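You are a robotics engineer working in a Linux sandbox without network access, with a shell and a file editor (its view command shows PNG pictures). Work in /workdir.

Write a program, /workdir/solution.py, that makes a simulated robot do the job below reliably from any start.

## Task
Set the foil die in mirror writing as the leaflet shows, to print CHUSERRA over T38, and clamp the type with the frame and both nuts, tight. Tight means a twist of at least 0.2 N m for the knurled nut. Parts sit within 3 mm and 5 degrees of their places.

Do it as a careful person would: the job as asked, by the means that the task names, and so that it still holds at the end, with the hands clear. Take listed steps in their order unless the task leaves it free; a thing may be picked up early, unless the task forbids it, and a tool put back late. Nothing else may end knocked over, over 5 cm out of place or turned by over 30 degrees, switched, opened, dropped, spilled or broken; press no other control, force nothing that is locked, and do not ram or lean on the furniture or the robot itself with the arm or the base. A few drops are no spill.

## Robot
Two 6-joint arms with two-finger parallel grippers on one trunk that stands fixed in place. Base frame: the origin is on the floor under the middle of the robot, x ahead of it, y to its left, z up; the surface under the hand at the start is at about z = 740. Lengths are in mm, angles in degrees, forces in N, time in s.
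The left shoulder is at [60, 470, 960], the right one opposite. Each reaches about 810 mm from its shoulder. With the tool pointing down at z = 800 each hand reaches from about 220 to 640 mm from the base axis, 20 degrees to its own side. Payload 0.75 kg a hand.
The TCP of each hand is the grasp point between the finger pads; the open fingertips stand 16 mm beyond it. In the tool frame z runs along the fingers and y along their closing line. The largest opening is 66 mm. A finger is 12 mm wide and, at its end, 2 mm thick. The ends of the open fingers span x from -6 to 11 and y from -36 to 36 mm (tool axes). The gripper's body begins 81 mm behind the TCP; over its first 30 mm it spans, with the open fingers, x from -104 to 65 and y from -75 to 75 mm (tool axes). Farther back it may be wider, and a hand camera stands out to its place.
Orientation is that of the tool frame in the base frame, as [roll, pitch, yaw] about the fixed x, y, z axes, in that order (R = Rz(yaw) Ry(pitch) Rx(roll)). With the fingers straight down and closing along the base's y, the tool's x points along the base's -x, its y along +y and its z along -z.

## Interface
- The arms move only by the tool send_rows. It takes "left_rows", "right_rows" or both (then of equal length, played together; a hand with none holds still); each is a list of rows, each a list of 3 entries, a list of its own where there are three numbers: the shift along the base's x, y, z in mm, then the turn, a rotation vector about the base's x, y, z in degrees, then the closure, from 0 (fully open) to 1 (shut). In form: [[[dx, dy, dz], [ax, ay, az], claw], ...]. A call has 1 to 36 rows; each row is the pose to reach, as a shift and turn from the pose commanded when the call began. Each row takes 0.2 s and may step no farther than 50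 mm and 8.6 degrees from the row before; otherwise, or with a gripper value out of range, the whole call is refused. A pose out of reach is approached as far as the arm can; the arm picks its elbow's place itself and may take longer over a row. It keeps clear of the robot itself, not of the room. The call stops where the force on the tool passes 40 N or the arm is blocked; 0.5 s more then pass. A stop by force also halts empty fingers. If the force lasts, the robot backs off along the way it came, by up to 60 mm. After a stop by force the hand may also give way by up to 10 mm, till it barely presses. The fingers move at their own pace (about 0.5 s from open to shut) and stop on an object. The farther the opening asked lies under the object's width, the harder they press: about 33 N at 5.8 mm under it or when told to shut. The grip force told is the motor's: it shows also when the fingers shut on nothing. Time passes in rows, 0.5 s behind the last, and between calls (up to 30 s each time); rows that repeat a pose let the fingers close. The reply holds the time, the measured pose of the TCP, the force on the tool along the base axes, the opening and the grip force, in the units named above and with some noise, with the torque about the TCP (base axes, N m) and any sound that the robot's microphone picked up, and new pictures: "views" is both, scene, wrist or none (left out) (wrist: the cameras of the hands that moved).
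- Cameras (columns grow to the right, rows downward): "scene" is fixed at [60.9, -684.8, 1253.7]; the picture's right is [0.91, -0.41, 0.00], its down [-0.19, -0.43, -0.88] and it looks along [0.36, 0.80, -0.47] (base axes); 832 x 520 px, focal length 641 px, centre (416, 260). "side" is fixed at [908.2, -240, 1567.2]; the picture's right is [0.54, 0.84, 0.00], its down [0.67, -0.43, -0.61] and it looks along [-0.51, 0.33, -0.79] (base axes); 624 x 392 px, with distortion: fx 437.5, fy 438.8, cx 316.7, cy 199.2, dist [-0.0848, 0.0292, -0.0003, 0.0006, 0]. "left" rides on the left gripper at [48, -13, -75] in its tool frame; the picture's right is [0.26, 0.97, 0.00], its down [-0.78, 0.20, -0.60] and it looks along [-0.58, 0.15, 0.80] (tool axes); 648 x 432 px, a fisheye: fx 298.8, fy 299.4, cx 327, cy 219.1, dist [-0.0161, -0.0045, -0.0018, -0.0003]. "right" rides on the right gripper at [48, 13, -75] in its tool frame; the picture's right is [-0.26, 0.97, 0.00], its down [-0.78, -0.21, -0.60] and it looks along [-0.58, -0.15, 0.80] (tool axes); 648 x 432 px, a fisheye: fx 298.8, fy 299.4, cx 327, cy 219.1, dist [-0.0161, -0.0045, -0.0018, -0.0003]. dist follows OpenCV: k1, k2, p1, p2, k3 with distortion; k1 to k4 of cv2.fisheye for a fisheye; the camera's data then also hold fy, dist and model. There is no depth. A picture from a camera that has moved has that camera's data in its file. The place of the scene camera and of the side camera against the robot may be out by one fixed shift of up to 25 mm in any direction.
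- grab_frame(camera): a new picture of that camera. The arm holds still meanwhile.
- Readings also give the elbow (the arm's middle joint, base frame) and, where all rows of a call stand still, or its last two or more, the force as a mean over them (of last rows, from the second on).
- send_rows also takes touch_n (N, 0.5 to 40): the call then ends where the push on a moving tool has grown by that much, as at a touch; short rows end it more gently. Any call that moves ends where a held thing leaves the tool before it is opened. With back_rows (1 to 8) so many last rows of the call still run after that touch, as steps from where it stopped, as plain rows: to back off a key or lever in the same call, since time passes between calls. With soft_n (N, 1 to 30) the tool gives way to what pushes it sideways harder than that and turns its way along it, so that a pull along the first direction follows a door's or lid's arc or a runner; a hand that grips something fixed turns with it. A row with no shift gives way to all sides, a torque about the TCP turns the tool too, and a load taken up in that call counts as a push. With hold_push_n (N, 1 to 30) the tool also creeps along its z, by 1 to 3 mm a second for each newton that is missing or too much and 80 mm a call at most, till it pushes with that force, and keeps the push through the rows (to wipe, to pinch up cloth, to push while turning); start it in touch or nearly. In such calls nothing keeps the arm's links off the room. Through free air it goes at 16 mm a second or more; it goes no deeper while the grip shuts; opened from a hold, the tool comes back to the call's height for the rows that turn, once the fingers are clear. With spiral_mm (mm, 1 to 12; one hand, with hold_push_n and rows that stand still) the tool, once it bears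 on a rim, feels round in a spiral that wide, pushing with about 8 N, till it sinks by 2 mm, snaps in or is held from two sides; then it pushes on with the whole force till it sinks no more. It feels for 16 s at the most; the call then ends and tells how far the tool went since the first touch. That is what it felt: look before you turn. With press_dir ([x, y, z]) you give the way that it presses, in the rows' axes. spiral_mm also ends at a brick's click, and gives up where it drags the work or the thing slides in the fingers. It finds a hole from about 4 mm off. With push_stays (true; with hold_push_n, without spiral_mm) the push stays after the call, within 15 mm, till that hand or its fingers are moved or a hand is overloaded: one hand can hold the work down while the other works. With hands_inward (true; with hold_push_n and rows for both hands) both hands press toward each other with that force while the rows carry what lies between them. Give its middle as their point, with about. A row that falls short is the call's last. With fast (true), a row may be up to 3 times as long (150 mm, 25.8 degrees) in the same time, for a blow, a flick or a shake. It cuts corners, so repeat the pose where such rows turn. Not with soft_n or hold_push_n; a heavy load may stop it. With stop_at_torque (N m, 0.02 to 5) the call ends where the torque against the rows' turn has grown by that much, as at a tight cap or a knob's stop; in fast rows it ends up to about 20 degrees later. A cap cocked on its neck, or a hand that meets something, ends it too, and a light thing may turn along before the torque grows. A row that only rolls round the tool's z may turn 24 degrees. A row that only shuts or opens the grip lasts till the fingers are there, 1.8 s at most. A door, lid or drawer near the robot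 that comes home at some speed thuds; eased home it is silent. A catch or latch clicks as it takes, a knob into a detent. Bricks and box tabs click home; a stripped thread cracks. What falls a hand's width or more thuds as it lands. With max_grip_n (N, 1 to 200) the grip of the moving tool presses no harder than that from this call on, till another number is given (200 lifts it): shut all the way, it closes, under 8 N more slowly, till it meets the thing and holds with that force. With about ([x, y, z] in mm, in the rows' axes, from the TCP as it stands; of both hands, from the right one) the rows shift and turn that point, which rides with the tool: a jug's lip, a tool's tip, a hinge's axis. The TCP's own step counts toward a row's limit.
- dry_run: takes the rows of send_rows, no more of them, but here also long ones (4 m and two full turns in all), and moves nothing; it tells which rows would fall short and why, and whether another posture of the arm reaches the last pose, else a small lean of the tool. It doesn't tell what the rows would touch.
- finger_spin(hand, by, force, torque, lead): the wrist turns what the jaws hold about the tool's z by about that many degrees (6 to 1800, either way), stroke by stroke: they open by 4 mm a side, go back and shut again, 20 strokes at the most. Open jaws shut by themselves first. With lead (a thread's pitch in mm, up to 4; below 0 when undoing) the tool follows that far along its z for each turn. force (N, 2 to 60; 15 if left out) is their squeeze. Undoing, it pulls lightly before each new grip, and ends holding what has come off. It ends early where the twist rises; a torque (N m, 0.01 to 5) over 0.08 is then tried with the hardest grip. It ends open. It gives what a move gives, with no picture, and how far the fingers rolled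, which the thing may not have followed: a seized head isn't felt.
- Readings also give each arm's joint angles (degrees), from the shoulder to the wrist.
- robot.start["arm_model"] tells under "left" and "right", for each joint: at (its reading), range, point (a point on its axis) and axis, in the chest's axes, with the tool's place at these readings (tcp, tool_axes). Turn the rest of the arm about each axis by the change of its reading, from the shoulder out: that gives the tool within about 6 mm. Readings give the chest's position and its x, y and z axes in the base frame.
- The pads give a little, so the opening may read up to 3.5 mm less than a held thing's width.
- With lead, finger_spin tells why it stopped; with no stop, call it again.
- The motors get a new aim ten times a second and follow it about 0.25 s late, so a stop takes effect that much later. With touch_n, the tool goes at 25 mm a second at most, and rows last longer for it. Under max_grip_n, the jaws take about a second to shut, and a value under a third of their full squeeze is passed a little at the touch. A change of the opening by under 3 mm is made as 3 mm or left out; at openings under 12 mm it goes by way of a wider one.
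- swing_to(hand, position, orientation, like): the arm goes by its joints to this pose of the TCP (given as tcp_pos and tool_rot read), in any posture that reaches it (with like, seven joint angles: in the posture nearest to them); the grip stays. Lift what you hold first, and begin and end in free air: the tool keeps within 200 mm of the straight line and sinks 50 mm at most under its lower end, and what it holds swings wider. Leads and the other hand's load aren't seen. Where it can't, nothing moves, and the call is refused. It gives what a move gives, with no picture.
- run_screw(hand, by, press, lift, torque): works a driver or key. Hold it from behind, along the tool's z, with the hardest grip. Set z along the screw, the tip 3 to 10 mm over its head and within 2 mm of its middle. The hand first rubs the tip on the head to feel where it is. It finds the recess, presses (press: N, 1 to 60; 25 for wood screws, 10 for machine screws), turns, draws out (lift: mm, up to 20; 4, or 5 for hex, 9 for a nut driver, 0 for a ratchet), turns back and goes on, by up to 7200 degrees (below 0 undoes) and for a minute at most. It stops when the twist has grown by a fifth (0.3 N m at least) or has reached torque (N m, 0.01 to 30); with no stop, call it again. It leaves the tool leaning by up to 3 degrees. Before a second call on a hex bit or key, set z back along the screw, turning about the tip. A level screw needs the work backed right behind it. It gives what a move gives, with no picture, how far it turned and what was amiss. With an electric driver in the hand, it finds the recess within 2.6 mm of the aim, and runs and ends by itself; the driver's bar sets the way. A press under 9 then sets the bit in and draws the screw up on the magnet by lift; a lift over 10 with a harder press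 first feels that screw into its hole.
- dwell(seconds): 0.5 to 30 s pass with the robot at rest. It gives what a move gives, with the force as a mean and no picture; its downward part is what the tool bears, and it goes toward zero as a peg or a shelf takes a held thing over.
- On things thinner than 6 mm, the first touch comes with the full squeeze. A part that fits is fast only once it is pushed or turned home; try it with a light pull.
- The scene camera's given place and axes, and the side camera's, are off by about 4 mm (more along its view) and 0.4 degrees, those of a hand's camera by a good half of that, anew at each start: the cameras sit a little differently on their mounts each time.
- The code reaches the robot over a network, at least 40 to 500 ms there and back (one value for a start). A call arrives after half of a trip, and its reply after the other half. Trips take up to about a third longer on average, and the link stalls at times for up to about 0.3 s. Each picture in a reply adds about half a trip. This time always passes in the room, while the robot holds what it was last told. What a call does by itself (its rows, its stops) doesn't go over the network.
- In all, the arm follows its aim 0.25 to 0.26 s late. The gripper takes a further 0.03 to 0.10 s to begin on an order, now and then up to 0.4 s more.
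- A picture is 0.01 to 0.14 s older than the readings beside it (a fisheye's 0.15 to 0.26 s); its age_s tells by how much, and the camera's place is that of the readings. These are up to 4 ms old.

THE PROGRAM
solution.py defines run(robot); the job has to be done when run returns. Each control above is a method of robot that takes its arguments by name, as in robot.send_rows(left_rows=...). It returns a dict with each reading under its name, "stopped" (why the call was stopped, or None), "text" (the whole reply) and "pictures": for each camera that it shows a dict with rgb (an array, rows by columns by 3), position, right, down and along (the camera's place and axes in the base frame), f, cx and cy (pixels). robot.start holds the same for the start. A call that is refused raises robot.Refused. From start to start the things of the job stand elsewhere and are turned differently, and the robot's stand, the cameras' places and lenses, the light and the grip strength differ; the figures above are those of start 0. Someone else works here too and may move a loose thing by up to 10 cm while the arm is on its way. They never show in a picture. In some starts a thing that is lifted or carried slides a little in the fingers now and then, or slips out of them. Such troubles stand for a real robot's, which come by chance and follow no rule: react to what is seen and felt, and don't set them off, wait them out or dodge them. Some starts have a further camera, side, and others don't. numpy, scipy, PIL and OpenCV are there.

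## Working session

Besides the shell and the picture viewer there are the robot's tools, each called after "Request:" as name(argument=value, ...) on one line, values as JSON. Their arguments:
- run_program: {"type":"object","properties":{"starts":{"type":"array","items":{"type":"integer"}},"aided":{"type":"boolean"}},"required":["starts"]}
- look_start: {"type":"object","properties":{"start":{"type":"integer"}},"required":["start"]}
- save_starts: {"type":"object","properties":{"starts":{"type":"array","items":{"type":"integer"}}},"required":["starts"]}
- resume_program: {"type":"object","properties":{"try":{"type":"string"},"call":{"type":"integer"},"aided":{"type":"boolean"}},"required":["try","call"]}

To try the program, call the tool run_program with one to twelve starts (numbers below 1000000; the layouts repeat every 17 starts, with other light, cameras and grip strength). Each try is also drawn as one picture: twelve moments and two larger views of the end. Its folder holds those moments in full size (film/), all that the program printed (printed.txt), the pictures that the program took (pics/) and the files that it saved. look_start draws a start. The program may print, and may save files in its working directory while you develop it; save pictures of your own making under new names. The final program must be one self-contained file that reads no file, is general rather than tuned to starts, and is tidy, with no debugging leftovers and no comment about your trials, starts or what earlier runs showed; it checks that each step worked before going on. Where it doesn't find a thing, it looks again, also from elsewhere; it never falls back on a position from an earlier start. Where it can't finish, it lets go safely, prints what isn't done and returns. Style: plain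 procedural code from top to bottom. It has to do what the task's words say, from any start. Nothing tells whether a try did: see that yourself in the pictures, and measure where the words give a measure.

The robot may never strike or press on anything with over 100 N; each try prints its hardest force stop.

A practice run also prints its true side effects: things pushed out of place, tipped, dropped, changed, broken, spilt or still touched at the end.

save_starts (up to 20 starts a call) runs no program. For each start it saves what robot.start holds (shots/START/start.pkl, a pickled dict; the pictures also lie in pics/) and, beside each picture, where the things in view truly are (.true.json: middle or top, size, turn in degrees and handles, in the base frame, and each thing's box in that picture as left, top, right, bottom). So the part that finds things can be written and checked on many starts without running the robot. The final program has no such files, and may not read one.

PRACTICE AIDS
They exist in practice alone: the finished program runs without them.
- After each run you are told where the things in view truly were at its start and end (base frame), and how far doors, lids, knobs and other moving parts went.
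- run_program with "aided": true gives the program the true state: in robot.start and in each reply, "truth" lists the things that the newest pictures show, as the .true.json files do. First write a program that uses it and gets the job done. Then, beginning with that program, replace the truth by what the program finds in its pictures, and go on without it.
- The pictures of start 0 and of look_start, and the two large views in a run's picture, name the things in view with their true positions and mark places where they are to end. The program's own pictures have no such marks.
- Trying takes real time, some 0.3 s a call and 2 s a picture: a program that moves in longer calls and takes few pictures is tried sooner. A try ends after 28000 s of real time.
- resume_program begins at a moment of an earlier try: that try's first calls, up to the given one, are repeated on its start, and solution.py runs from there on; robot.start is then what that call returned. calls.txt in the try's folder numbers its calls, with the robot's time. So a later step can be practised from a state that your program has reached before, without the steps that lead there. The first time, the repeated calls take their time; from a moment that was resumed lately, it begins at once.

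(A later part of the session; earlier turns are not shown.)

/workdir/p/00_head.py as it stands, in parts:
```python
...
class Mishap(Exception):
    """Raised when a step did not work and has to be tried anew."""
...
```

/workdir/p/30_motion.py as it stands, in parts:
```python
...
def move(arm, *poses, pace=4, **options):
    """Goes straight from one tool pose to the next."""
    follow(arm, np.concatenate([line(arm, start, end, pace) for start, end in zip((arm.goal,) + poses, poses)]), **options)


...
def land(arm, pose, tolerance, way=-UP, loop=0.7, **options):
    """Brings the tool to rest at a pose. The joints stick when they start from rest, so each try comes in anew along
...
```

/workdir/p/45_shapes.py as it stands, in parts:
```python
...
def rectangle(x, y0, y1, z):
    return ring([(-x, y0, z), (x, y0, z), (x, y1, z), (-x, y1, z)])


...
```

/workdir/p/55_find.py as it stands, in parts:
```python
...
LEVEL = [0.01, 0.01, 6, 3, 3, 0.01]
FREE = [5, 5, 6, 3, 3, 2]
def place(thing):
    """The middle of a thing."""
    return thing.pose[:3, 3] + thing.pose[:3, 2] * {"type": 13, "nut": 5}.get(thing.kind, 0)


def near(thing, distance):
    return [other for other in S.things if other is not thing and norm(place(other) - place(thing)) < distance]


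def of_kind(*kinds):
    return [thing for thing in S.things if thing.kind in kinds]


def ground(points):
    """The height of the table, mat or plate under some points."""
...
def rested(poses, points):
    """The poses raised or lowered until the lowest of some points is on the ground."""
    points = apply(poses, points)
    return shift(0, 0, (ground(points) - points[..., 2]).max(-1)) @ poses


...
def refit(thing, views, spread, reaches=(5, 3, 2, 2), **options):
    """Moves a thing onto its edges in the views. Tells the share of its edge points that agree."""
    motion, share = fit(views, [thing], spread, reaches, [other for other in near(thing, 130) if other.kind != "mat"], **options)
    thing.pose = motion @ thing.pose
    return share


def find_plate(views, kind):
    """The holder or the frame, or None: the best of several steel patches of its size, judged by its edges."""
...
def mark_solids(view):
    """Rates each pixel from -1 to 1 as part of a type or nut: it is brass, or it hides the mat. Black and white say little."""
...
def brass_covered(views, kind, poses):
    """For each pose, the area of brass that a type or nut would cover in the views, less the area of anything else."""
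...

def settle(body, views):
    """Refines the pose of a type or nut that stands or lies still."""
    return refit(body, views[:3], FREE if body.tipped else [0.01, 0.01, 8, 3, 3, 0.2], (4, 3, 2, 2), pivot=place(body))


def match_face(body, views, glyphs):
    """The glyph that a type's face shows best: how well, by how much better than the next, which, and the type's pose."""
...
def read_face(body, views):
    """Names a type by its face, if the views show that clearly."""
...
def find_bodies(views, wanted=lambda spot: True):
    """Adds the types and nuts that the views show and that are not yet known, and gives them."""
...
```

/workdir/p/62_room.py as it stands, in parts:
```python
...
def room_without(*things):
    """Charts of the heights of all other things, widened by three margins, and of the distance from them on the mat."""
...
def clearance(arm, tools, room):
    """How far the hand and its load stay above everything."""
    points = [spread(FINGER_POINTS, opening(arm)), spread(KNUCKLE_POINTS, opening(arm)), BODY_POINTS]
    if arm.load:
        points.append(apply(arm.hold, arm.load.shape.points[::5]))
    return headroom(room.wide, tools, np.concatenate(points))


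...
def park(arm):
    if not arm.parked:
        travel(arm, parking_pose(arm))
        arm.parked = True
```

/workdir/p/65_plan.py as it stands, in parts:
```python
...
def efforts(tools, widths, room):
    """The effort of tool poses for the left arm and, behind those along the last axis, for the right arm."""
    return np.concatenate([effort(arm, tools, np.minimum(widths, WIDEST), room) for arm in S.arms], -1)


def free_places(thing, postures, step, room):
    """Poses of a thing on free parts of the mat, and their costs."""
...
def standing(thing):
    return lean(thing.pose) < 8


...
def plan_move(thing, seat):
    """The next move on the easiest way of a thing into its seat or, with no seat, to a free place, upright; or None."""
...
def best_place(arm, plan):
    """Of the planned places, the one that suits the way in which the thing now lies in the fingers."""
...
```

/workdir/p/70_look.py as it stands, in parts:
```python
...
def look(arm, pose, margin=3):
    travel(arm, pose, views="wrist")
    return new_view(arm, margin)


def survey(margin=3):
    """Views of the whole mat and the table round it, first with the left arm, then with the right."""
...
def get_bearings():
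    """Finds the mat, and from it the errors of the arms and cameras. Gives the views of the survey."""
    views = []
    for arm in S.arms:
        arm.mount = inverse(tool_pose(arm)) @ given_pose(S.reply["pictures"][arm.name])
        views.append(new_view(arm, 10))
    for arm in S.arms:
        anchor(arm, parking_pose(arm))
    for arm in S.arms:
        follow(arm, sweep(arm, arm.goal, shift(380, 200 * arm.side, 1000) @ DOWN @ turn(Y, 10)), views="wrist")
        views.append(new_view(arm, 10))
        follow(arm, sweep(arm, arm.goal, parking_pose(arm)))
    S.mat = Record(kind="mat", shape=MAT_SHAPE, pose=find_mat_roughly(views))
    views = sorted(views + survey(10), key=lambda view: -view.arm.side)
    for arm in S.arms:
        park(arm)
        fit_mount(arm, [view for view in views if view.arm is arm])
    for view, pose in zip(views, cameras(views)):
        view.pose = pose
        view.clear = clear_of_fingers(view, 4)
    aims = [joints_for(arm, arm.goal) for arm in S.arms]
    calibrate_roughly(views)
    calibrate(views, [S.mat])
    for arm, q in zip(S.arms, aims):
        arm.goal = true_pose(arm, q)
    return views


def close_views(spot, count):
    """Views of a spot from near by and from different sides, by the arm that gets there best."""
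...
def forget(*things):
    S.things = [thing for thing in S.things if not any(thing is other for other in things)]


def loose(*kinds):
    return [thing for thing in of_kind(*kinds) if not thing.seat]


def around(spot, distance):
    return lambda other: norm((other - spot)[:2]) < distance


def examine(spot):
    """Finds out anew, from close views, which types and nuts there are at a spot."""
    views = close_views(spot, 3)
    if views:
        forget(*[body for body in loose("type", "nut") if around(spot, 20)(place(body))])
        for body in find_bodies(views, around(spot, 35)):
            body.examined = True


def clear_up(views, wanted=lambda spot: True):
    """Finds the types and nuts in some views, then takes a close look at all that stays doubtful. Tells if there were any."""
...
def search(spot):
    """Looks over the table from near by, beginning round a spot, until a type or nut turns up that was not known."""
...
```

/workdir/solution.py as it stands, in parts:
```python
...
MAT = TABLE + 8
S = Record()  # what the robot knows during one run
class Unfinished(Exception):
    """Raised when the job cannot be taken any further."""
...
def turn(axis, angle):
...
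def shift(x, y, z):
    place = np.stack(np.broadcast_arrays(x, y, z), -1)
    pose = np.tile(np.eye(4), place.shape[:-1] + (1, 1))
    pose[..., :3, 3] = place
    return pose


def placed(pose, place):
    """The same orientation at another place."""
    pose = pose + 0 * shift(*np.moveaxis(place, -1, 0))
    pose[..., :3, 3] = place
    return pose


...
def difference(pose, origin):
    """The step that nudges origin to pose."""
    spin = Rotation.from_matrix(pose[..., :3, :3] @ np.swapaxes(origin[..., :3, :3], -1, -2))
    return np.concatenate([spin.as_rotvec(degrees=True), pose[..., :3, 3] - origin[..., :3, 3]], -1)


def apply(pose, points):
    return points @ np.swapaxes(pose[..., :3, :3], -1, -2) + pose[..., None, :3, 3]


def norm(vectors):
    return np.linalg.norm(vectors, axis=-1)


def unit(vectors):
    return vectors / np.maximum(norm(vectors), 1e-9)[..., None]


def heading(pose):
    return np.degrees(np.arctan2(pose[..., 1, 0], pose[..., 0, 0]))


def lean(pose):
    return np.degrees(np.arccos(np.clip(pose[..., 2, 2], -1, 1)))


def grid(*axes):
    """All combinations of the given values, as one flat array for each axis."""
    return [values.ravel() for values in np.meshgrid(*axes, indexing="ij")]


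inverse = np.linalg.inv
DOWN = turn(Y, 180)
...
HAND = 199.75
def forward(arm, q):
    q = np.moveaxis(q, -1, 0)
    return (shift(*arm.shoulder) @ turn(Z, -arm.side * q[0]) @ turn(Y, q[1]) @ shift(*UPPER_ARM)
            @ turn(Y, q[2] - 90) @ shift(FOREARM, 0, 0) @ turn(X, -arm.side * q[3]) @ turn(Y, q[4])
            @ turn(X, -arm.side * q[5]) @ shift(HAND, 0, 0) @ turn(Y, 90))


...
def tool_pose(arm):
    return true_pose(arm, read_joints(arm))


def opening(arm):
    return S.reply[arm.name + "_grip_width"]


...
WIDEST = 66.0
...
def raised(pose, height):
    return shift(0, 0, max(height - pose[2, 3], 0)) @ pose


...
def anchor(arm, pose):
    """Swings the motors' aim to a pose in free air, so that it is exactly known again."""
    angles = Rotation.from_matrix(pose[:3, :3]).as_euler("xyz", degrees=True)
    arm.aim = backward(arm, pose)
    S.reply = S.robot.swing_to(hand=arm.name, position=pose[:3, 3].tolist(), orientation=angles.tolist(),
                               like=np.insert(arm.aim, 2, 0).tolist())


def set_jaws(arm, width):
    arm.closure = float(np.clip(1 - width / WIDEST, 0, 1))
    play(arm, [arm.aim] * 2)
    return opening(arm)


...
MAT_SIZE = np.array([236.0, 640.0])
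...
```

```bash
cd /workdir; 
python3 - <<'EOF'
s=open('p/55_find.py').read()
s=s.replace('''def settle(body, views):
    """Refines the pose of a type or nut that stands or lies still."""
    return refit(''','''def levelled(pose, height):
    return shift(pose[0, 3], pose[1, 3], height) @ turn(Z, heading(pose))


def settle(body, views):
    """Refines the pose of a type or nut that stands or lies still. The mat's edge tips it clearly or not at all."""
    if body.tipped and lean(body.pose) < 15:
        body.tipped, body.pose = False, levelled(body.pose, ground(body.pose[:1, :3] * 0 + place(body))[0])
    return refit(''').replace("ground(body.pose[:1, :3] * 0 + place(body))[0]","ground(place(body)[None])[0]")
open('p/55_find.py','w').write(s)
EOF
cat > p/75_handle.py <<'EOF'
# ---------------------------------------------------------------- taking things up and setting them down

def overlook(arm, tool):
    """A pose back from a tool pose, from which the camera sees its place and in which the hand is clear."""
    pose = tool @ shift(-8, 0, -45)
    return raised(arm, pose, pose[2, 3] + max(8 - clearance(arm, pose, room_without(arm.load)), 0))


def still_there(thing, view):
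    """Brings a thing's pose up to date from a close view. Tells whether the view shows it."""
    if thing.kind == "frame":
        spread = LEVEL if lean(thing.pose) < 3 else FREE
        return refit(thing, [view], spread, (9, 6, 4, 3, 2, 2)) > 0.35
    if thing.glyph and lean(thing.pose) < 45:
        score, _, glyph, pose = match_face(thing, [view], WIDTHS)
        if score < 0.7 or glyph != thing.glyph:
            return False
        thing.pose = pose
    elif thing.kind == "nut":
        refit(thing, [view], FREE if thing.tipped else LEVEL, (10, 7, 5))
    settle(thing, [view])
    mark_solids(view)
    return brass_covered([view], thing.kind, thing.pose[None])[1][0] > 0.4


def find_again(thing):
    """Looks for a thing that is not where it was thought to be."""
    spot = place(thing)
    forget(thing)
    if thing.kind == "frame":
        find_plates()
    elif not examine(spot):
        search(np.r_[spot[:2], MAT + 10])


def pick(thing, plan):
    """Takes a thing up as planned. Tells whether it did; if not, it has learnt something that calls for a new plan."""
    arm, expected = plan.arm, thing.pose
    set_jaws(arm, plan.jaws)
    view = look(arm, overlook(arm, thing.pose @ plan.grip @ plan.twist))
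    if not still_there(thing, view):
        find_again(thing)
        return False
    change = difference(thing.pose, expected)
    if norm(change[:3]) > 10 or norm(change[3:]) > 5 or clear_up([view], around(place(thing), 45)):
        return False
    tool = thing.pose @ plan.grip @ plan.twist
    land(arm, tool @ shift(0, 0, -20), 0.9, tool[:3, 2])
    move(arm, tool, pace=3)
    x, _, z = (inverse(tool_pose(arm)) @ tool)[:3, 3]
    if abs(set_jaws(arm, 0) + 0.9 - plan.width) > 2.8:
        let_go(arm, plan.jaws)
        find_again(thing)
        return False
    arm.load, arm.hold, arm.width = thing, shift(x, 0, z) @ inverse(plan.grip), opening(arm)
    move(arm, shift(0, 0, 30) @ arm.goal)
    return True


def holding(arm):
    return arm.load is not None and abs(opening(arm) - arm.width) < 3


def see_load(arm, view):
    """Finds how the load lies in the fingers, where it may have slid or swung."""
    thing, tool = arm.load, tool_pose(arm)
    if not holding(arm):
        raise Mishap("the load is lost")
    trials = []
    for x, z, swing in [(0, 0, 0), (3, 0, 0), (-3, 0, 0), (0, 3, 0), (0, 6, 0), (0, 0, 12), (0, 0, -12)]:
        thing.pose = tool @ shift(*PAD + [x, 0, z]) @ turn(Y, swing) @ shift(*-PAD) @ arm.hold
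        share = refit(thing, [view], [1, 5, 1, 2, 0.4, 2], (7, 5, 3, 2, 2), axes=tool, pivot=apply(tool, PAD[None])[0])
        trials.append((share - 0.03 * bool(trials), thing.pose))
    thing.pose = max(trials, key=lambda trial: trial[0])[1]
    arm.hold = inverse(tool) @ thing.pose


def let_go(arm, jaws):
    """Opens the fingers and draws them back. Gives a view of what they have left."""
    set_jaws(arm, jaws)
    arm.load, tool = None, tool_pose(arm)
    move(arm, tool @ shift(0, 0, -22), overlook(arm, tool), pace=5, views="wrist")
    return new_view(arm)


def put_down(arm, plan):
    """Sets the load down on a free place of the mat."""
    thing = arm.load
    for _ in range(4):
        target = best_place(arm, plan)
        if target is None:
            raise Unfinished("no free place to set a part down")
        view = look(arm, overlook(arm, target @ inverse(arm.hold)))
        see_load(arm, view)
        if not find_bodies([view], around(target[:3, 3], 110 if thing.kind == "frame" else 35)):
            break
    tool = target @ inverse(arm.hold)
    move(arm, shift(0, 0, 10) @ tool, pace=5)
    move(arm, shift(0, 0, -3) @ tool, pace=2)
    thing.pose, thing.tipped = placed(target, (tool_pose(arm) @ arm.hold)[:3, 3]), False
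    thing.pose = levelled(thing.pose, MAT) if lean(target) < 45 else rested(thing.pose[None], thing.shape.points)[0]
    view = let_go(arm, min(arm.width + PLAY + 2, WIDEST))
    if thing.kind == "type" and standing(thing):
        read_face(thing, [view])
    if not still_there(thing, view) or thing.kind == "type" and standing(thing) and not thing.glyph:
        find_again(thing)


def recover():
    """After a mishap: lifts the hands clear, sets down what they still hold and looks for what they have lost."""
    for arm in S.arms:
        thing = arm.load
        if thing and not holding(arm):
            thing.pose, arm.load = tool_pose(arm) @ arm.hold, None
        if arm.astray or thing:
            if not arm.load:
                set_jaws(arm, min(opening(arm) + PLAY, WIDEST))
            move(arm, raised(arm, arm.goal, max(MAT + 85, arm.goal[2, 3] + 10)))
            anchor(arm, arm.goal)
        if arm.load:
            places, left = free_places(thing, np.r_[UPRIGHT, LYING] if thing.kind == "type" else UPRIGHT, 24, room_without(thing))
            put_down(arm, Record(places=places, left=left + lean(places) / 10, grip=inverse(arm.hold), width=arm.width))
        elif thing:
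            thing.pose[2, 3] = MAT
            find_again(thing)


EOF
cat > p/80_holder.py <<'EOF'
# ---------------------------------------------------------------- the holder

STUDS = np.array([(STUD_X, 0, 31), (-STUD_X, 0, 31)])
SPARES = ("6", "B", "O")


def find_plates(views=None):
    """Finds the holder and the frame, where they are not known; looks again if need be."""
    for _ in range(2):
        views = views or survey()
        for kind in ("holder", "frame"):
            plate = None if of_kind(kind) else find_plate(views, kind)
            S.things += [plate] if plate else []
        if of_kind("holder") and of_kind("frame"):
            S.holder = of_kind("holder")[0]
            return
        views = None
    raise Unfinished("the holder or the frame was not found")


def seated():
    return [thing for thing in S.things if thing.seat]


def set_holder(pose):
    """Gives the holder another pose, together with all that sits in it."""
    for thing in seated():
        thing.pose = pose @ inverse(S.holder.pose) @ thing.pose
    S.holder.pose = pose


def see_holder(view, spot):
    """Finds the holder's pose as this arm has to reckon with it near a spot."""
    set_holder(levelled(S.holder.pose, MAT))
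    others = [thing for thing in S.things if thing.seat or thing is view.arm.load or thing.kind != "holder" and around(spot, 130)(place(thing))]
    motion, share = fit([view], [S.holder], [0.2, 0.2, 2, 3, 3, 1.5], (9, 6, 4, 2.5, 2, 2), others, pivot=spot)
    if share < 0.3:
        raise Mishap("the holder is not where it was")
    set_holder(motion @ S.holder.pose)


def stud_reach(poses):
    """How far the nearer arm has to reach to stand upright over the worse of the two studs."""
    wrists = apply(poses, STUDS) + (HAND - PAD[2]) * UP
    return np.min([norm(wrists - arm.shoulder - arm.error[6:]) for arm in S.arms], 0).max(-1)


def way_of_holder(targets):
    """Poses that the holder passes on its way to some targets."""
    step = difference(targets, S.holder.pose)
    return np.stack([shift(*(step[:, 3:] * share).T) @ S.holder.pose @ turn(Z, step[:, 2] * share) for share in (0.25, 0.5, 0.75, 1)], 1)


def gap_to_holder(thing, ways):
    points = apply(inverse(ways), apply(thing.pose, thing.shape.points[::9]))
    return norm(np.maximum(np.abs(points[..., :2]) - HOLDER_SHAPE.points.max(0)[:2], 0)).min((1, 2))


def holder_target():
    """The nearest place on the mat where the arms reach both studs, with the least in the way."""
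    x, y, yaw = grid(np.arange(-200, 21, 10), np.arange(-120, 121, 10), np.arange(-20, 21, 10))
    poses = shift(x, y, 0) @ levelled(S.holder.pose, MAT) @ turn(Z, yaw)
    on_mat = (np.abs(apply(inverse(S.mat.pose) @ poses, HOLDER_SHAPE.boxes.reshape(-1, 3))[..., :2]) < MAT_SIZE / 2 - 8).all((1, 2))
    poses = poses[on_mat & (stud_reach(poses) < REACH - 14)]
    if not len(poses):
        raise Unfinished("no place where the holder is in reach")
    cost = norm(apply(poses, STUDS) - apply(S.holder.pose, STUDS)).mean(1)
    for thing in loose("type", "nut", "frame"):
        gap = gap_to_holder(thing, way_of_holder(poses))
        cost += np.maximum(30 - gap, 0) * 20 if thing.glyph in SPARES else 25 * (gap < 16)
    return poses[cost.argmin()]


def drag(end, step):
    """Slides one end of the holder over the mat by its stud."""
    stud = apply(S.holder.pose, STUDS)[end]
    yaw, tilt = grid(np.arange(0, 360, 15), np.arange(-45, 46, 5))
    grips = turn(Z, yaw) @ DOWN @ turn(Y, tilt) @ shift(*-PAD)
    cost = efforts(shift(*stud) @ grips, 22, room_without()) + efforts(shift(*stud + 1.4 * step) @ grips, 22, room_without(S.holder))
    if np.isinf(cost.min()):
        raise Unfinished("the holder's studs are out of reach")
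    arm, grip = S.arms[cost.argmin() // len(grips)], grips[cost.argmin() % len(grips)]
    set_jaws(arm, 22)
    view = look(arm, overlook(arm, shift(*stud) @ grip))
    see_holder(view, stud)
    if clear_up([view], around(stud + step, 110)):
        return
    stud = apply(S.holder.pose, STUDS)[end]
    tool = shift(*stud) @ grip
    land(arm, tool @ shift(0, 0, -18), 1.0, tool[:3, 2])
    move(arm, tool, pace=3)
    if abs(set_jaws(arm, 0) - 7.5) < 2:
        for _ in range(3):
            missing = (tool[:3, 3] + step - tool_pose(arm)[:3, 3]) * [1, 1, 0]
            if norm(missing) > 4:
                move(arm, shift(*missing) @ arm.goal)
        move(arm, tool_pose(arm))
    moved = (tool_pose(arm)[:3, 3] - tool[:3, 3]) * [1, 1, 0]
    view = let_go(arm, 22)
    start, trials = shift(*moved) @ levelled(S.holder.pose, MAT), []
    for angle in np.arange(-20, 21, 4):
        S.holder.pose = start @ shift(*STUDS[end]) @ turn(Z, angle) @ shift(*-STUDS[end])
        trials.append((refit(S.holder, [view], LEVEL, (9, 6, 4, 2, 2)), S.holder.pose))
    S.holder.pose = max(trials, key=lambda trial: trial[0])[1]


def bring_holder_nearer(target):
    """One step of walking the holder to a target, stud by stud, after clearing its way. Tells whether it is there."""
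    steps = (apply(target, STUDS) - apply(S.holder.pose, STUDS)) * [1, 1, 0]
    if stud_reach(S.holder.pose) < REACH - 8:
        return True
    way = way_of_holder(target[None])
    S.reserved = list(apply(way[0], rectangle(102, -52, 52, HOLDER_TOP)[:, 0]))
    in_the_way = [thing for thing in loose("type", "nut", "frame") if thing.glyph not in SPARES and gap_to_holder(thing, way)[0] < 16]
    if in_the_way:
        advance(in_the_way[0], None)
    else:
        end = norm(steps).argmax()
        drag(end, unit(steps[end]) * min(norm(steps[end]), 30))
    S.reserved = []
    return False


EOF
cat > p/82_seat.py <<'EOF'
# ---------------------------------------------------------------- setting the type

ROLL = 7.0  # a type goes in leaning by this much, so that one edge of its foot finds the pocket's wall


def rolled(seat, along, inside, height):
    """A leaning type's pose in the holder, by its low edge: along the row, inside the wall and above the rim."""
    return (seat.pose @ shift(along, seat.wall * (12.6 - inside), HOLDER_TOP - POCKET_FLOOR + height)
            @ turn(X, -seat.wall * ROLL) @ shift(0, -seat.wall * 12, 0))


def type_seats():
    """The places of the types in the holder. Mirror writing runs against the holder's x."""
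    seats = []
    for text, row in (("CHUSERRA", ROW_Y), ("T38", -ROW_Y)):
        edge = sum(WIDTHS[glyph] + 0.6 for glyph in text) / 2
        for index, glyph in enumerate(text):
            seat = Record(kind="type", name="type " + glyph, glyph=glyph, width=16, tilt=30, put=seat_type,
                          pose=shift(edge - 0.3 - WIDTHS[glyph] / 2, row, POCKET_FLOOR), wall=1 if S.holder.pose[0, 1] < 0 else -1,
                          snug=min(0.4 + 0.6 * index, 1.3), last=index == len(text) - 1)
            seat.ways = np.array([[rolled(seat, -5, 2, 0), seat.pose]])
            seats.append(seat)
            edge -= WIDTHS[glyph] + 0.6
    return seats


def in_holder(arm):
    """The load's pose in the holder's frame."""
    return inverse(S.holder.pose) @ tool_pose(arm) @ arm.hold


def tool_for(arm, pose):
    """The tool pose that gives the load a pose in the holder's frame."""
    return S.holder.pose @ pose @ inverse(arm.hold)


def aim_at(arm, pose):
    """Takes the load over a pose in the holder, and looks how both lie."""
    view = look(arm, overlook(arm, tool_for(arm, pose)))
    see_load(arm, view)
    see_holder(view, (S.holder.pose @ pose)[:3, 3])


def seat_type(arm, seat):
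    """Dips the held type's low edge into the pocket, draws it to the wall, rights it and slides it up to its neighbour.

    The last type of a row has no room to slide in the pocket, so it slides up just above the rim.
    """
    thing, along_row = arm.load, S.holder.pose[:3, 0]
    aim_at(arm, rolled(seat, -9, 2.2, 0))
    land(arm, tool_for(arm, rolled(seat, -9, 2.2, 26)), 0.8)
    entry = seat.snug if seat.last else -9
    move(arm, tool_for(arm, rolled(seat, -9, 2.2, 3)), pace=3)
    if seat.last:
        land(arm, tool_for(arm, rolled(seat, entry, 2.2, 3)), 0.9, along_row, 0)
    move(arm, *(tool_for(arm, rolled(seat, entry, inside, height)) for inside, height in ((2.2, -5), (-2.5, -5), (-2, -8))), pace=1.5)
    move(arm, tool_for(arm, seat.pose @ shift(entry, 0, -1.5)), pace=1.5)
    if in_holder(arm)[2, 3] > POCKET_FLOOR + 3:
        move(arm, tool_for(arm, rolled(seat, -9, 2.2, 26)))
        return False
    if not seat.last:
        land(arm, tool_for(arm, seat.pose @ shift(seat.snug, 0, 1)), 2, along_row, 0)
    thing.pose, thing.seat = S.holder.pose @ shift(in_holder(arm)[0, 3], *seat.pose[1:3, 3]), seat
    check_types(let_go(arm, 26), [thing])
    return True


def check_types(view, things):
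    """Measures where seated types stand. One that does not stand in its pocket counts as loose again."""
    see_holder(view, place(things[0]))
    for thing in things:
        score, _, _, pose = match_face(thing, [view], [thing.glyph])
        x, y, _ = (inverse(S.holder.pose @ thing.seat.pose) @ pose)[:3, 3]
        if score > 0.7 and abs(y) < 1.8 and abs(x) < 6:
            thing.pose = S.holder.pose @ thing.seat.pose @ shift(x, 0, 0)
        else:
            thing.seat = None
            find_again(thing)


EOF
cat > p/90_job.py <<'EOF'
# ---------------------------------------------------------------- the job

def advance(thing, seat):
    """Moves a thing once: into its seat if it can, else to a better place; or first clears a neighbour out of its way."""
    plan = plan_move(thing, seat if lean(thing.pose) < 45 else None)
    for neighbour in [] if plan else sorted(near(thing, 70), key=lambda other: norm(place(other) - place(thing))):
        if not plan and neighbour.kind != "holder" and not neighbour.seat and neighbour.glyph not in SPARES:
            thing, plan = neighbour, plan_move(neighbour, None)
    if not plan:
        raise Unfinished("a part cannot be gripped")
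    if pick(thing, plan):
        if not plan.seat:
            put_down(plan.arm, plan)
        elif not any(seat.put(plan.arm, seat) for _ in range(4)):
            raise Mishap("the part does not go in")


def fill(seat):
    """One step towards having the right part in a seat. Tells whether it is there."""
    if any(thing.seat is seat for thing in S.things):
        return True
    spot = (S.holder.pose @ seat.pose)[:3, 3]
    matching = [thing for thing in loose(seat.kind) if thing.glyph == seat.glyph]
    unread = [thing for thing in loose("type") if not thing.glyph and seat.kind == "type"]
    if matching:
        advance(min(matching, key=lambda thing: norm(place(thing) - spot)), seat)
    elif any(not thing.examined for thing in unread):
        examine(place(next(thing for thing in unread if not thing.examined)))
    elif any(not standing(thing) for thing in unread):
        advance(next(thing for thing in unread if not standing(thing)), None)
    elif not search(spot):
        forget(*unread)
    return False


def persist(what, step, *arguments):
    """Repeats a step until it tells that all is done, getting over mishaps on the way."""
    troubled = False
    for _ in range(24):
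        try:
            if troubled:
                recover()
                troubled = False
            if step(*arguments):
                return
        except Mishap:
            troubled = True
    raise Unfinished(what)


def do_job():
    views = get_bearings()
    find_plates(views)
    clear_up(views)
    if stud_reach(S.holder.pose) > REACH - 8:
        persist("bringing the holder within reach", bring_holder_nearer, holder_target())
    for seat in type_seats():
        persist("setting " + seat.name, fill, seat)


def run(robot):
    S.robot, S.reply, S.things, S.reserved = robot, robot.start, [], []
    S.arms = [Record(name=name, side=side, shoulder=np.array([60.0, 470 * side, 960]), error=np.zeros(9), bias=np.zeros((2, 6)),
                     direction=np.ones(6), closure=0.0, mat_colour=(0, 0), load=None, parked=True, astray=False)
              for name, side in (("left", 1), ("right", -1))]
    try:
        do_job()
    except (Unfinished, Mishap, robot.Refused) as trouble:
        print("Not done:", trouble)
    for arm in S.arms:
        park(arm)
EOF
python3 - <<'EOF'
s=open('p/70_look.py').read()
s=s.replace('''    """Finds out anew, from close views, which types and nuts there are at a spot."""
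    views = close_views(spot, 3)
    if views:
        forget(*[body for body in loose("type", "nut") if around(spot, 20)(place(body))])
        for body in find_bodies(views, around(spot, 35)):
            body.examined = True
''','''    """Finds out anew, from close views, which types and nuts there are at a spot. Tells whether there are any."""
    views = close_views(spot, 3)
    forget(*[body for body in loose("type", "nut") if around(spot, 20)(place(body))])
    found = find_bodies(views, around(spot, 35)) if views else []
    for body in found:
        body.examined = True
    return bool(found)
''')
open('p/70_look.py','w').write(s)
EOF
cat > exp/spy.py <<'EOF'


# ================================================================ DEV TAIL
import pickle, time, traceback
np.set_printoptions(precision=1, suppress=True, linewidth=200)
LOG=[]; TR=open('trace.txt','w'); NPIC=[0]; TRUTH={}; DEPTH=[0]; VIEWS=[]
def say(*a): print('%4d %4.0f'%(len(LOG),S.reply['clock']),'  '*DEPTH[0],*a,file=TR,flush=True)
class Spy:
    def __init__(s,r): s.r=r
    def __getattr__(s,k):
        f=getattr(s.r,k)
        if not callable(f) or k=='Refused': return f
        def g(**kw):
            r=f(**kw)
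            LOG.append((k,kw,{a:b for a,b in r.items() if a!='pictures'}))
            if r.get('truth'): TRUTH['now']=r['truth']
            if r['stopped']: say('STOPPED',r['stopped'])
            return r
        return g
NAMES={'three':'3','eight':'8','six':'6'}
def tname(t):
    n=t['name']
    return NAMES.get(n.split()[1],n.split()[1].upper()) if n.endswith(' type') else n.split()[-1]
def cen(y): return y.pose[:3,3]+y.pose[:3,2]*dict(type=14,nut=5,holder=20,frame=4)[y.kind]
def desc(x,cmp=True):
    if isinstance(x,Record):
        if hasattr(x,'shape'):
            s=f"<{x.glyph or x.kind} {cen(x)} yaw {heading(x.pose):.1f} lean {lean(x.pose):.0f}"
            T=[t for t in TRUTH.get('now',[]) if (t['name'].endswith(' type') if x.kind=='type' else tname(t)==x.kind)]
            t=min(T,key=lambda t:norm(cen(x)-t['centre']),default=None)
            if cmp and t and norm(cen(x)-t['centre'])<25: s+=f" |{tname(t)} d{cen(x)-t['centre']} yaw {t['yaw']:.0f} tilt {t['tilt']}"
            return s+'>'
        if hasattr(x,'shoulder'): return x.name
        if hasattr(x,'twist'): return f"plan({x.arm.name} w{x.width} j{x.jaws} th{180-lean(x.grip):.0f} tw{norm(difference(x.twist,np.eye(4))[:3]):.0f} {'SEAT' if x.seat else 'put'})"
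        if hasattr(x,'ways'): return 'seat '+x.name
        if hasattr(x,'rgb'): return f'v{x.n}'
    if isinstance(x,np.ndarray): return str(x[:3,3]) if x.shape==(4,4) else str(x) if x.size<7 else '..'
    if isinstance(x,list): return '['+' '.join(desc(y) for y in x)+']'
    if callable(x): return 'f'
    return f'{x:.2f}' if isinstance(x,float) else str(x)
def trace(name,pre=False,post=None):
    f=globals()[name]
    def g(*a,**k):
        if pre: say(name,*map(desc,a)); DEPTH[0]+=1
        t0=time.time()
        try: r=f(*a,**k)
        except Exception as e: say(name,'raises',repr(e)); raise
        finally: DEPTH[0]-=pre
        if post: say(name,'->',post(r,*a),'(%.0fs)'%(time.time()-t0) if not pre and time.time()-t0>2 else '')
        return r
    globals()[name]=g
_nv=new_view
def new_view(arm,margin=3):
    v=_nv(arm,margin); v.n=len(VIEWS); cv2.imwrite(f'v{v.n}.png',v.rgb[...,::-1],[cv2.IMWRITE_PNG_COMPRESSION,1])
    VIEWS.append(dict(arm=arm.name,q=v.q,opening=v.opening,pose=v.pose,focal=v.focal,centre=v.centre,lens=v.lens,mount=arm.mount,colour=arm.mat_colour,truth=TRUTH.get('now'),call=len(LOG),
        things=[(t.kind,t.glyph,t.pose,bool(t.seat),t is arm.load) for t in S.things],hold=getattr(arm,'hold',None)))
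    return v
def snap(tag):
    keep=Record(things=S.things,arms=S.arms,mat=S.mat,errors=S.errors,holder=S.holder)
    for t in S.things:
        if t.seat: t.seat.put=None
    pickle.dump(keep,open(f'state_{tag}.pkl','wb')); say('SNAP',tag)
exec(open('/workdir/exp/traces.py').read()) if 0 else None
TRACES
_run=run
def run(robot):
    if robot.start.get('truth'): TRUTH['now']=robot.start['truth']
    try: _run(Spy(robot))
    except Exception: print(traceback.format_exc()[-1200:])
    finally:
        pickle.dump((LOG,VIEWS,S.mat.pose,[(a.error,a.mount,a.bias) for a in S.arms]),open('log.pkl','wb'))
EOF
cat > exp/traces.py <<'EOF'
for n in ('examine','search','find_again','put_down','seat_type','drag','recover','advance','find_plates'): trace(n,True)
trace('find_bodies',post=lambda r,*a:desc(a[0][-3:])+desc(r))
trace('plan_move',post=lambda r,*a:desc(r))
trace('still_there',post=lambda r,t,v:f'{r} {desc(v)} {desc(t)}')
trace('pick',post=lambda r,t,p:f'{r} width {opening(p.arm)}')
trace('land',post=lambda r,arm,pose,*a:f'miss {tool_pose(arm)[:3,3]-pose[:3,3]}')
trace('see_load',post=lambda r,arm,v:f'{desc(v)} {desc(arm.load)} hold {arm.hold[:3,3]}')
trace('see_holder',post=lambda r,v,s:f'{desc(v)} {desc(S.holder)}')
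trace('check_types',post=lambda r,v,ts:' '.join(f'{t.glyph} {(inverse(S.holder.pose@t.seat.pose)@t.pose)[0,3]:.1f}' if t.seat else t.glyph+' LOOSE' for t in ts))
trace('in_holder',post=lambda r,*a:desc(r))
trace('holder_target',post=lambda r:f'{desc(r)} yaw {heading(r):.0f} from {desc(S.holder)} mat {desc(S.mat.pose)} {heading(S.mat.pose):.1f}')
EOF
cat > build.sh <<'EOF'
# build.sh [dev tail extra] ; no args -> clean build
cat p/*.py > solution.py
if [ -n "$1" ]; then python3 - "$@" <<'PY'
import sys
t=open('exp/spy.py').read().replace("exec(open('/workdir/exp/traces.py').read()) if 0 else None\n","").replace('TRACES\n',open('exp/traces.py').read()+''.join(open(f).read() for f in sys.argv[1:] if f!='dev'))
open('solution.py','a').write(t)
PY
fi
python3 -c "import ast;ast.parse(open('solution.py').read())"
EOF
bash build.sh dev; python3 -m pyflakes solution.py 2>&1 | head
```

```text
python3.13: No module named pyflakes
```

Request:
run_program(starts=[13,0], aided=true)

```text
start 13: the program ran to its end; ended at 1263 s after 238 calls; force stops 0; side effects: none; picture: runs/014_start13/film.png
truly, at the start (base frame, mm): type holder middle [388.0, 21.0, 768.0], turned -90.0 degrees; letter c type middle [318.0, -50.0, 762.0], turned -73.0 degrees; letter h type middle [505.0, 35.0, 762.0], turned 100.0 degrees; letter u type middle [259.0, 29.0, 747.0], turned -178.0 degrees; letter s type middle [269.0, 195.0, 754.0], turned 4.0 degrees; letter e type middle [444.0, 214.0, 762.0], turned 135.0 degrees; letter r type middle [496.0, 115.0, 762.0], turned 91.0 degrees; letter r type middle [312.0, -98.0, 762.0], turned 97.0 degrees; letter a type middle [455.0, -224.0, 762.0], turned 35.0 degrees; letter t type middle [333.0, -151.0, 762.0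], turned -146.0 degrees; figure three type middle [496.0, 78.0, 762.0], turned -9.0 degrees; figure eight type middle [468.0, -298.0, 762.0], turned -70.0 degrees; clamp frame middle [452.0, 337.0, 752.0], turned 93.0 degrees; knurled nut middle [491.0, -40.0, 753.0], turned -136.0 degrees; knurled nut middle [315.0, -196.0, 753.0], turned -35.0 degrees; letter o type middle [374.0, 260.0, 762.0], turned -90.0 degrees
truly, at the end (base frame, mm): type holder middle [388.0, 21.0, 768.0], turned -90.0 degrees; letter c type middle [406.0, -31.0, 775.0], turned -90.0 degrees; letter h type middle [406.0, -16.0, 775.0], turned -90.0 degrees; letter u type middle [259.0, 29.0, 747.0], turned -178.0 degrees; letter s type middle [269.0, 195.0, 754.0], turned 4.0 degrees; letter e type middle [444.0, 214.0, 762.0], turned 135.0 degrees; letter r type middle [496.0, 115.0, 762.0], turned 91.0 degrees; letter r type middle [312.0, -98.0, 762.0], turned 97.0 degrees; letter a type middle [455.0, -224.0, 762.0], turned 35.0 degrees; letter t type middle [333.0, -151.0, 762.0], turned -146.0 degrees; figure three type middle [496.0, 78.0, 762.0], turned -9.0 degrees; figure eight type middle [468.0, -298.0, 762.0], turned -70.0 degrees; clamp frame middle [452.0, 337.0, 752.0], turned 93.0 degrees; knurled nut middle [491.0, -40.0, 753.0], turned -136.0 degrees; knurled nut middle [315.0, -196.0, 753.0], turned -35.0 degrees; letter o type middle [374.0, 260.0, 762.0], turned -90.0 degrees
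Not done: setting type U

start 0: the program ran to its end; ended at 1206 s after 351 calls; force stops 0; side effects: none; picture: runs/014_start0/film.png
truly, at the start (base frame, mm): type holder middle [499.0, 26.0, 768.0], turned 73.0 degrees; letter c type middle [402.0, -249.0, 762.0], turned 116.0 degrees; letter h type middle [331.0, 78.0, 762.0], turned -13.0 degrees; letter u type middle [441.0, 178.0, 762.0], turned -141.0 degrees; letter s type middle [329.0, 163.0, 762.0], turned -17.0 degrees; letter e type middle [367.0, 143.0, 762.0], turned 6.0 degrees; letter r type middle [334.0, 36.0, 762.0], turned 66.0 degrees; letter r type middle [360.0, 322.0, 762.0], turned 28.0 degrees; letter a type middle [495.0, -284.0, 762.0], turned 114.0 degrees; letter t type middle [359.0, -199.0, 762.0], turned 12.0 degrees; figure three type middle [364.0, 95.0, 762.0], turned -19.0 degrees; figure eight type middle [375.0, -118.0, 762.0], turned 135.0 degrees; clamp frame middle [555.0, 270.0, 752.0], turned -177.0 degrees; knurled nut middle [356.0, -53.0, 753.0], turned 12.0 degrees; knurled nut middle [332.0, -286.0, 753.0], turned 110.0 degrees; figure six type middle [422.0, -115.0, 762.0], turned -90.0 degrees
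truly, at the end (base frame, mm): type holder middle [452.0, 20.0, 768.0], turned 72.0 degrees; letter c type middle [451.0, 75.0, 775.0], turned 72.0 degrees; letter h type middle [446.0, 61.0, 775.0], turned 72.0 degrees; letter u type middle [441.0, 46.0, 775.0], turned 72.0 degrees; letter s type middle [437.0, 33.0, 775.0], turned 72.0 degrees; letter e type middle [434.0, 21.0, 775.0], turned 72.0 degrees; letter r type middle [429.0, 8.0, 775.0], turned 72.0 degrees; letter r type middle [425.0, -6.0, 775.0], turned 72.0 degrees; letter a type middle [420.0, -20.0, 775.0], turned 72.0 degrees; letter t type middle [473.0, 28.0, 775.0], turned 72.0 degrees; figure three type middle [469.0, 15.0, 775.0], turned 72.0 degrees; figure eight type middle [465.0, 3.0, 775.0], turned 72.0 degrees; clamp frame middle [555.0, 270.0, 752.0], turned -177.0 degrees; knurled nut middle [395.0, -162.0, 753.0], turned 38.0 degrees; knurled nut middle [332.0, -286.0, 753.0], turned 110.0 degrees; letter o type middle [422.0, 269.0, 762.0], turned -90.0 degrees
```

```bash
cd /workdir; cut -c1-260 runs/014_start13/trace.txt | head -60
```

```text
  34  119  find_plates [v0 v2 v4 v5 v6 v7 v8 v9 v10 v11 v12 v13 v14 v15 v1 v3 v16 v17 v18 v19 v20 v21 v22 v23 v24 v25 v26 v27]
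  34  119  find_bodies -> [v25 v26 v27][<nut [491.6 -41.6 753.1] yaw -8.8 lean 0 |nut d[ 0.6 -1.6  0.1] yaw -136 tilt 0> <nut [ 315.5 -198.1  753. ] yaw -11.6 lean 0 |nut d[ 0.5 -2.1 -0. ] yaw -35 tilt 0> <type [258.7  26.5 747.1] yaw 78.0 lean 90 |U d[-0.3 -2
  34  119  examine [ 559.9 -286.1  768. ]
  37  153    find_bodies -> [v28 v29 v30][] 
  37  153  examine [259.7  26.5 747.1]
  42  183    find_bodies -> [v31 v32 v33][<type [258.7  27.6 746.7] yaw 175.4 lean 90 |U d[-0.3 -1.4 -0.3] yaw -178 tilt 90>] 
  42  183  examine [268.9 197.7 747. ]
  45  203    find_bodies -> [v34 v35 v36][] 
  45  203  advance <C [318.1 -51.6 762. ] yaw -71.7 lean 0 |C d[ 0.1 -1.6 -0. ] yaw -73 tilt 0> seat type C
  45  203    plan_move -> plan(right w16 j26.0 th0 tw0 SEAT) 
  49  222    still_there -> True v37 <C [318.3 -51.9 762. ] yaw -73.0 lean 0 |C d[ 0.3 -1.9 -0. ] yaw -73 tilt 0> 
  49  222    find_bodies -> [v37][] 
  51  231    land -> miss [-0.5  0.1 -0.7] (5s)
  54  238    pick -> True width 14.9 (21s)
  54  238    seat_type right seat type C
  55  242      see_load -> v38 <C [400.8 -16.5 828.6] yaw -90.4 lean 7 |C d[ 0.8 -2.5  0.6] yaw -90 tilt 8> hold [ 1.8 -0.3 31.8] 
  55  242      see_holder -> v38 <holder [389.3  18.1 767.6] yaw -90.4 lean 0 |holder d[ 1.3 -2.9 -0.4] yaw -90 tilt 0> 
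  57  250      land -> miss [0.4 0.1 0.1] (6s)
  60  261      in_holder -> [41.  17.5 14.1] 
  61  264      land -> miss [-0.3  1.4  0.1] (4s)
  61  264      in_holder -> [50.6 17.6 14.1] 
  63  270      see_holder -> v39 <holder [388.6  18.3 767.4] yaw -90.3 lean 0 |holder d[ 0.6 -2.7 -0.6] yaw -90 tilt 0> 
  63  270      check_types -> C -0.2 
  63  270  advance <H [505.6  32.6 762. ] yaw 99.9 lean 0 |H d[ 0.6 -2.4  0. ] yaw 100 tilt 0> seat type H
  63  270    plan_move -> plan(left w16 j26.0 th20 tw0 put) 
  66  285    still_there -> True v40 <H [505.   33.1 762. ] yaw 99.5 lean 0 |H d[ 0.  -1.9  0. ] yaw 100 tilt 0> 
  66  285    find_bodies -> [v40][] 
  69  297    land -> miss [ 0.2 -0.2 -0.8] (7s)
  72  305    pick -> True width 15.1 (21s)
  72  305    put_down left plan(left w16 j26.0 th20 tw0 put)
  74  315      see_load -> v41 <H [443.7 138.5 802.7] yaw -90.6 lean 1 |H d[-0.3 -1.5 -0.3] yaw -90 tilt 1> hold [-5.  -0.  32.5] 
  74  315      find_bodies -> [v41][] 
  78  328      still_there -> True v42 <H [442.9 163.  762. ] yaw -90.4 lean 0 |H d[ 0.9 -1.  -0. ] yaw -90 tilt 0> 
  78  328  advance <H [442.9 163.  762. ] yaw -90.4 lean 0 |H d[ 0.9 -1.  -0. ] yaw -90 tilt 0> seat type H
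  78  328    plan_move -> plan(left w16 j26.0 th10 tw0 SEAT) 
  80  334    still_there -> True v43 <H [443.1 162.7 762. ] yaw -90.0 lean 0 |H d[ 1.1 -1.3 -0. ] yaw -90 tilt 0> 
  80  334    find_bodies -> [v43][] 
  85  354    land -> miss [ 0.2 -0.6  0.4] (12s)
  88  362    pick -> True width 15.1 (22s)
  88  362    seat_type left seat type H
  89  366      see_load -> v44 <H [399.2  -5.7 824.6] yaw -90.1 lean 7 |H d[-0.8 -0.7  0.6] yaw -91 tilt 7> hold [ 5.4 -0.4 28.7] 
  89  366      see_holder -> v44 <holder [388.5  19.5 767.4] yaw -90.4 lean 0 |holder d[ 0.5 -1.5 -0.6] yaw -90 tilt 0> 
  93  382      land -> miss [0.4 0.5 0.2] (13s)
  96  393      in_holder -> [26.4 17.2 14.5] 
  97  397      land -> miss [-0.4  1.8  0.3] (4s)
  97  397      in_holder -> [35.  17.5 14.3] 
  99  403      see_holder -> v45 <holder [388.   19.4 767.3] yaw -90.4 lean 0 |holder d[-0.  -1.6 -0.7] yaw -90 tilt 0> 
  99  403      check_types -> H 0.8 
  99  403  advance <type [258.7  27.6 746.7] yaw 175.4 lean 90 |U d[-0.3 -1.4 -0.3] yaw -178 tilt 90> None
  99  403    plan_move -> plan(left w16 j26.0 th50 tw0 put) (3s)
 100  413    still_there -> False v46 <type [256.7  28.2 746.7] yaw -162.2 lean 90 |U d[-2.3 -0.8 -0.3] yaw -178 tilt 90> 
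 100  413    find_again <type [256.7  28.2 746.7] yaw -162.2 lean 90 |U d[-2.3 -0.8 -0.3] yaw -178 tilt 90>
 100  413      examine [257.7  28.3 746.7]
 103  433        find_bodies -> [v47 v48 v49][<type [258.4  27.9 746.9] yaw 146.1 lean 90 |U d[-0.6 -1.1 -0.1] yaw -178 tilt 90>] 
 103  433    pick -> False width 25.9 (21s)
 103  433  advance <type [258.4  27.9 746.9] yaw 146.1 lean 90 |U d[-0.6 -1.1 -0.1] yaw -178 tilt 90> None
 103  433    plan_move -> plan(left w16 j26.0 th50 tw0 put) (3s)
 104  441    still_there -> False v50 <type [258.4  27.9 746.9] yaw 146.1 lean 90 |U d[-0.6 -1.1 -0.1] yaw -178 tilt 90> 
 104  441    find_again <type [258.4  27.9 746.9] yaw 146.1 lean 90 |U d[-0.6 -1.1 -0.1] yaw -178 tilt 90>
 104  441      examine [259.4  27.9 746.9]
```

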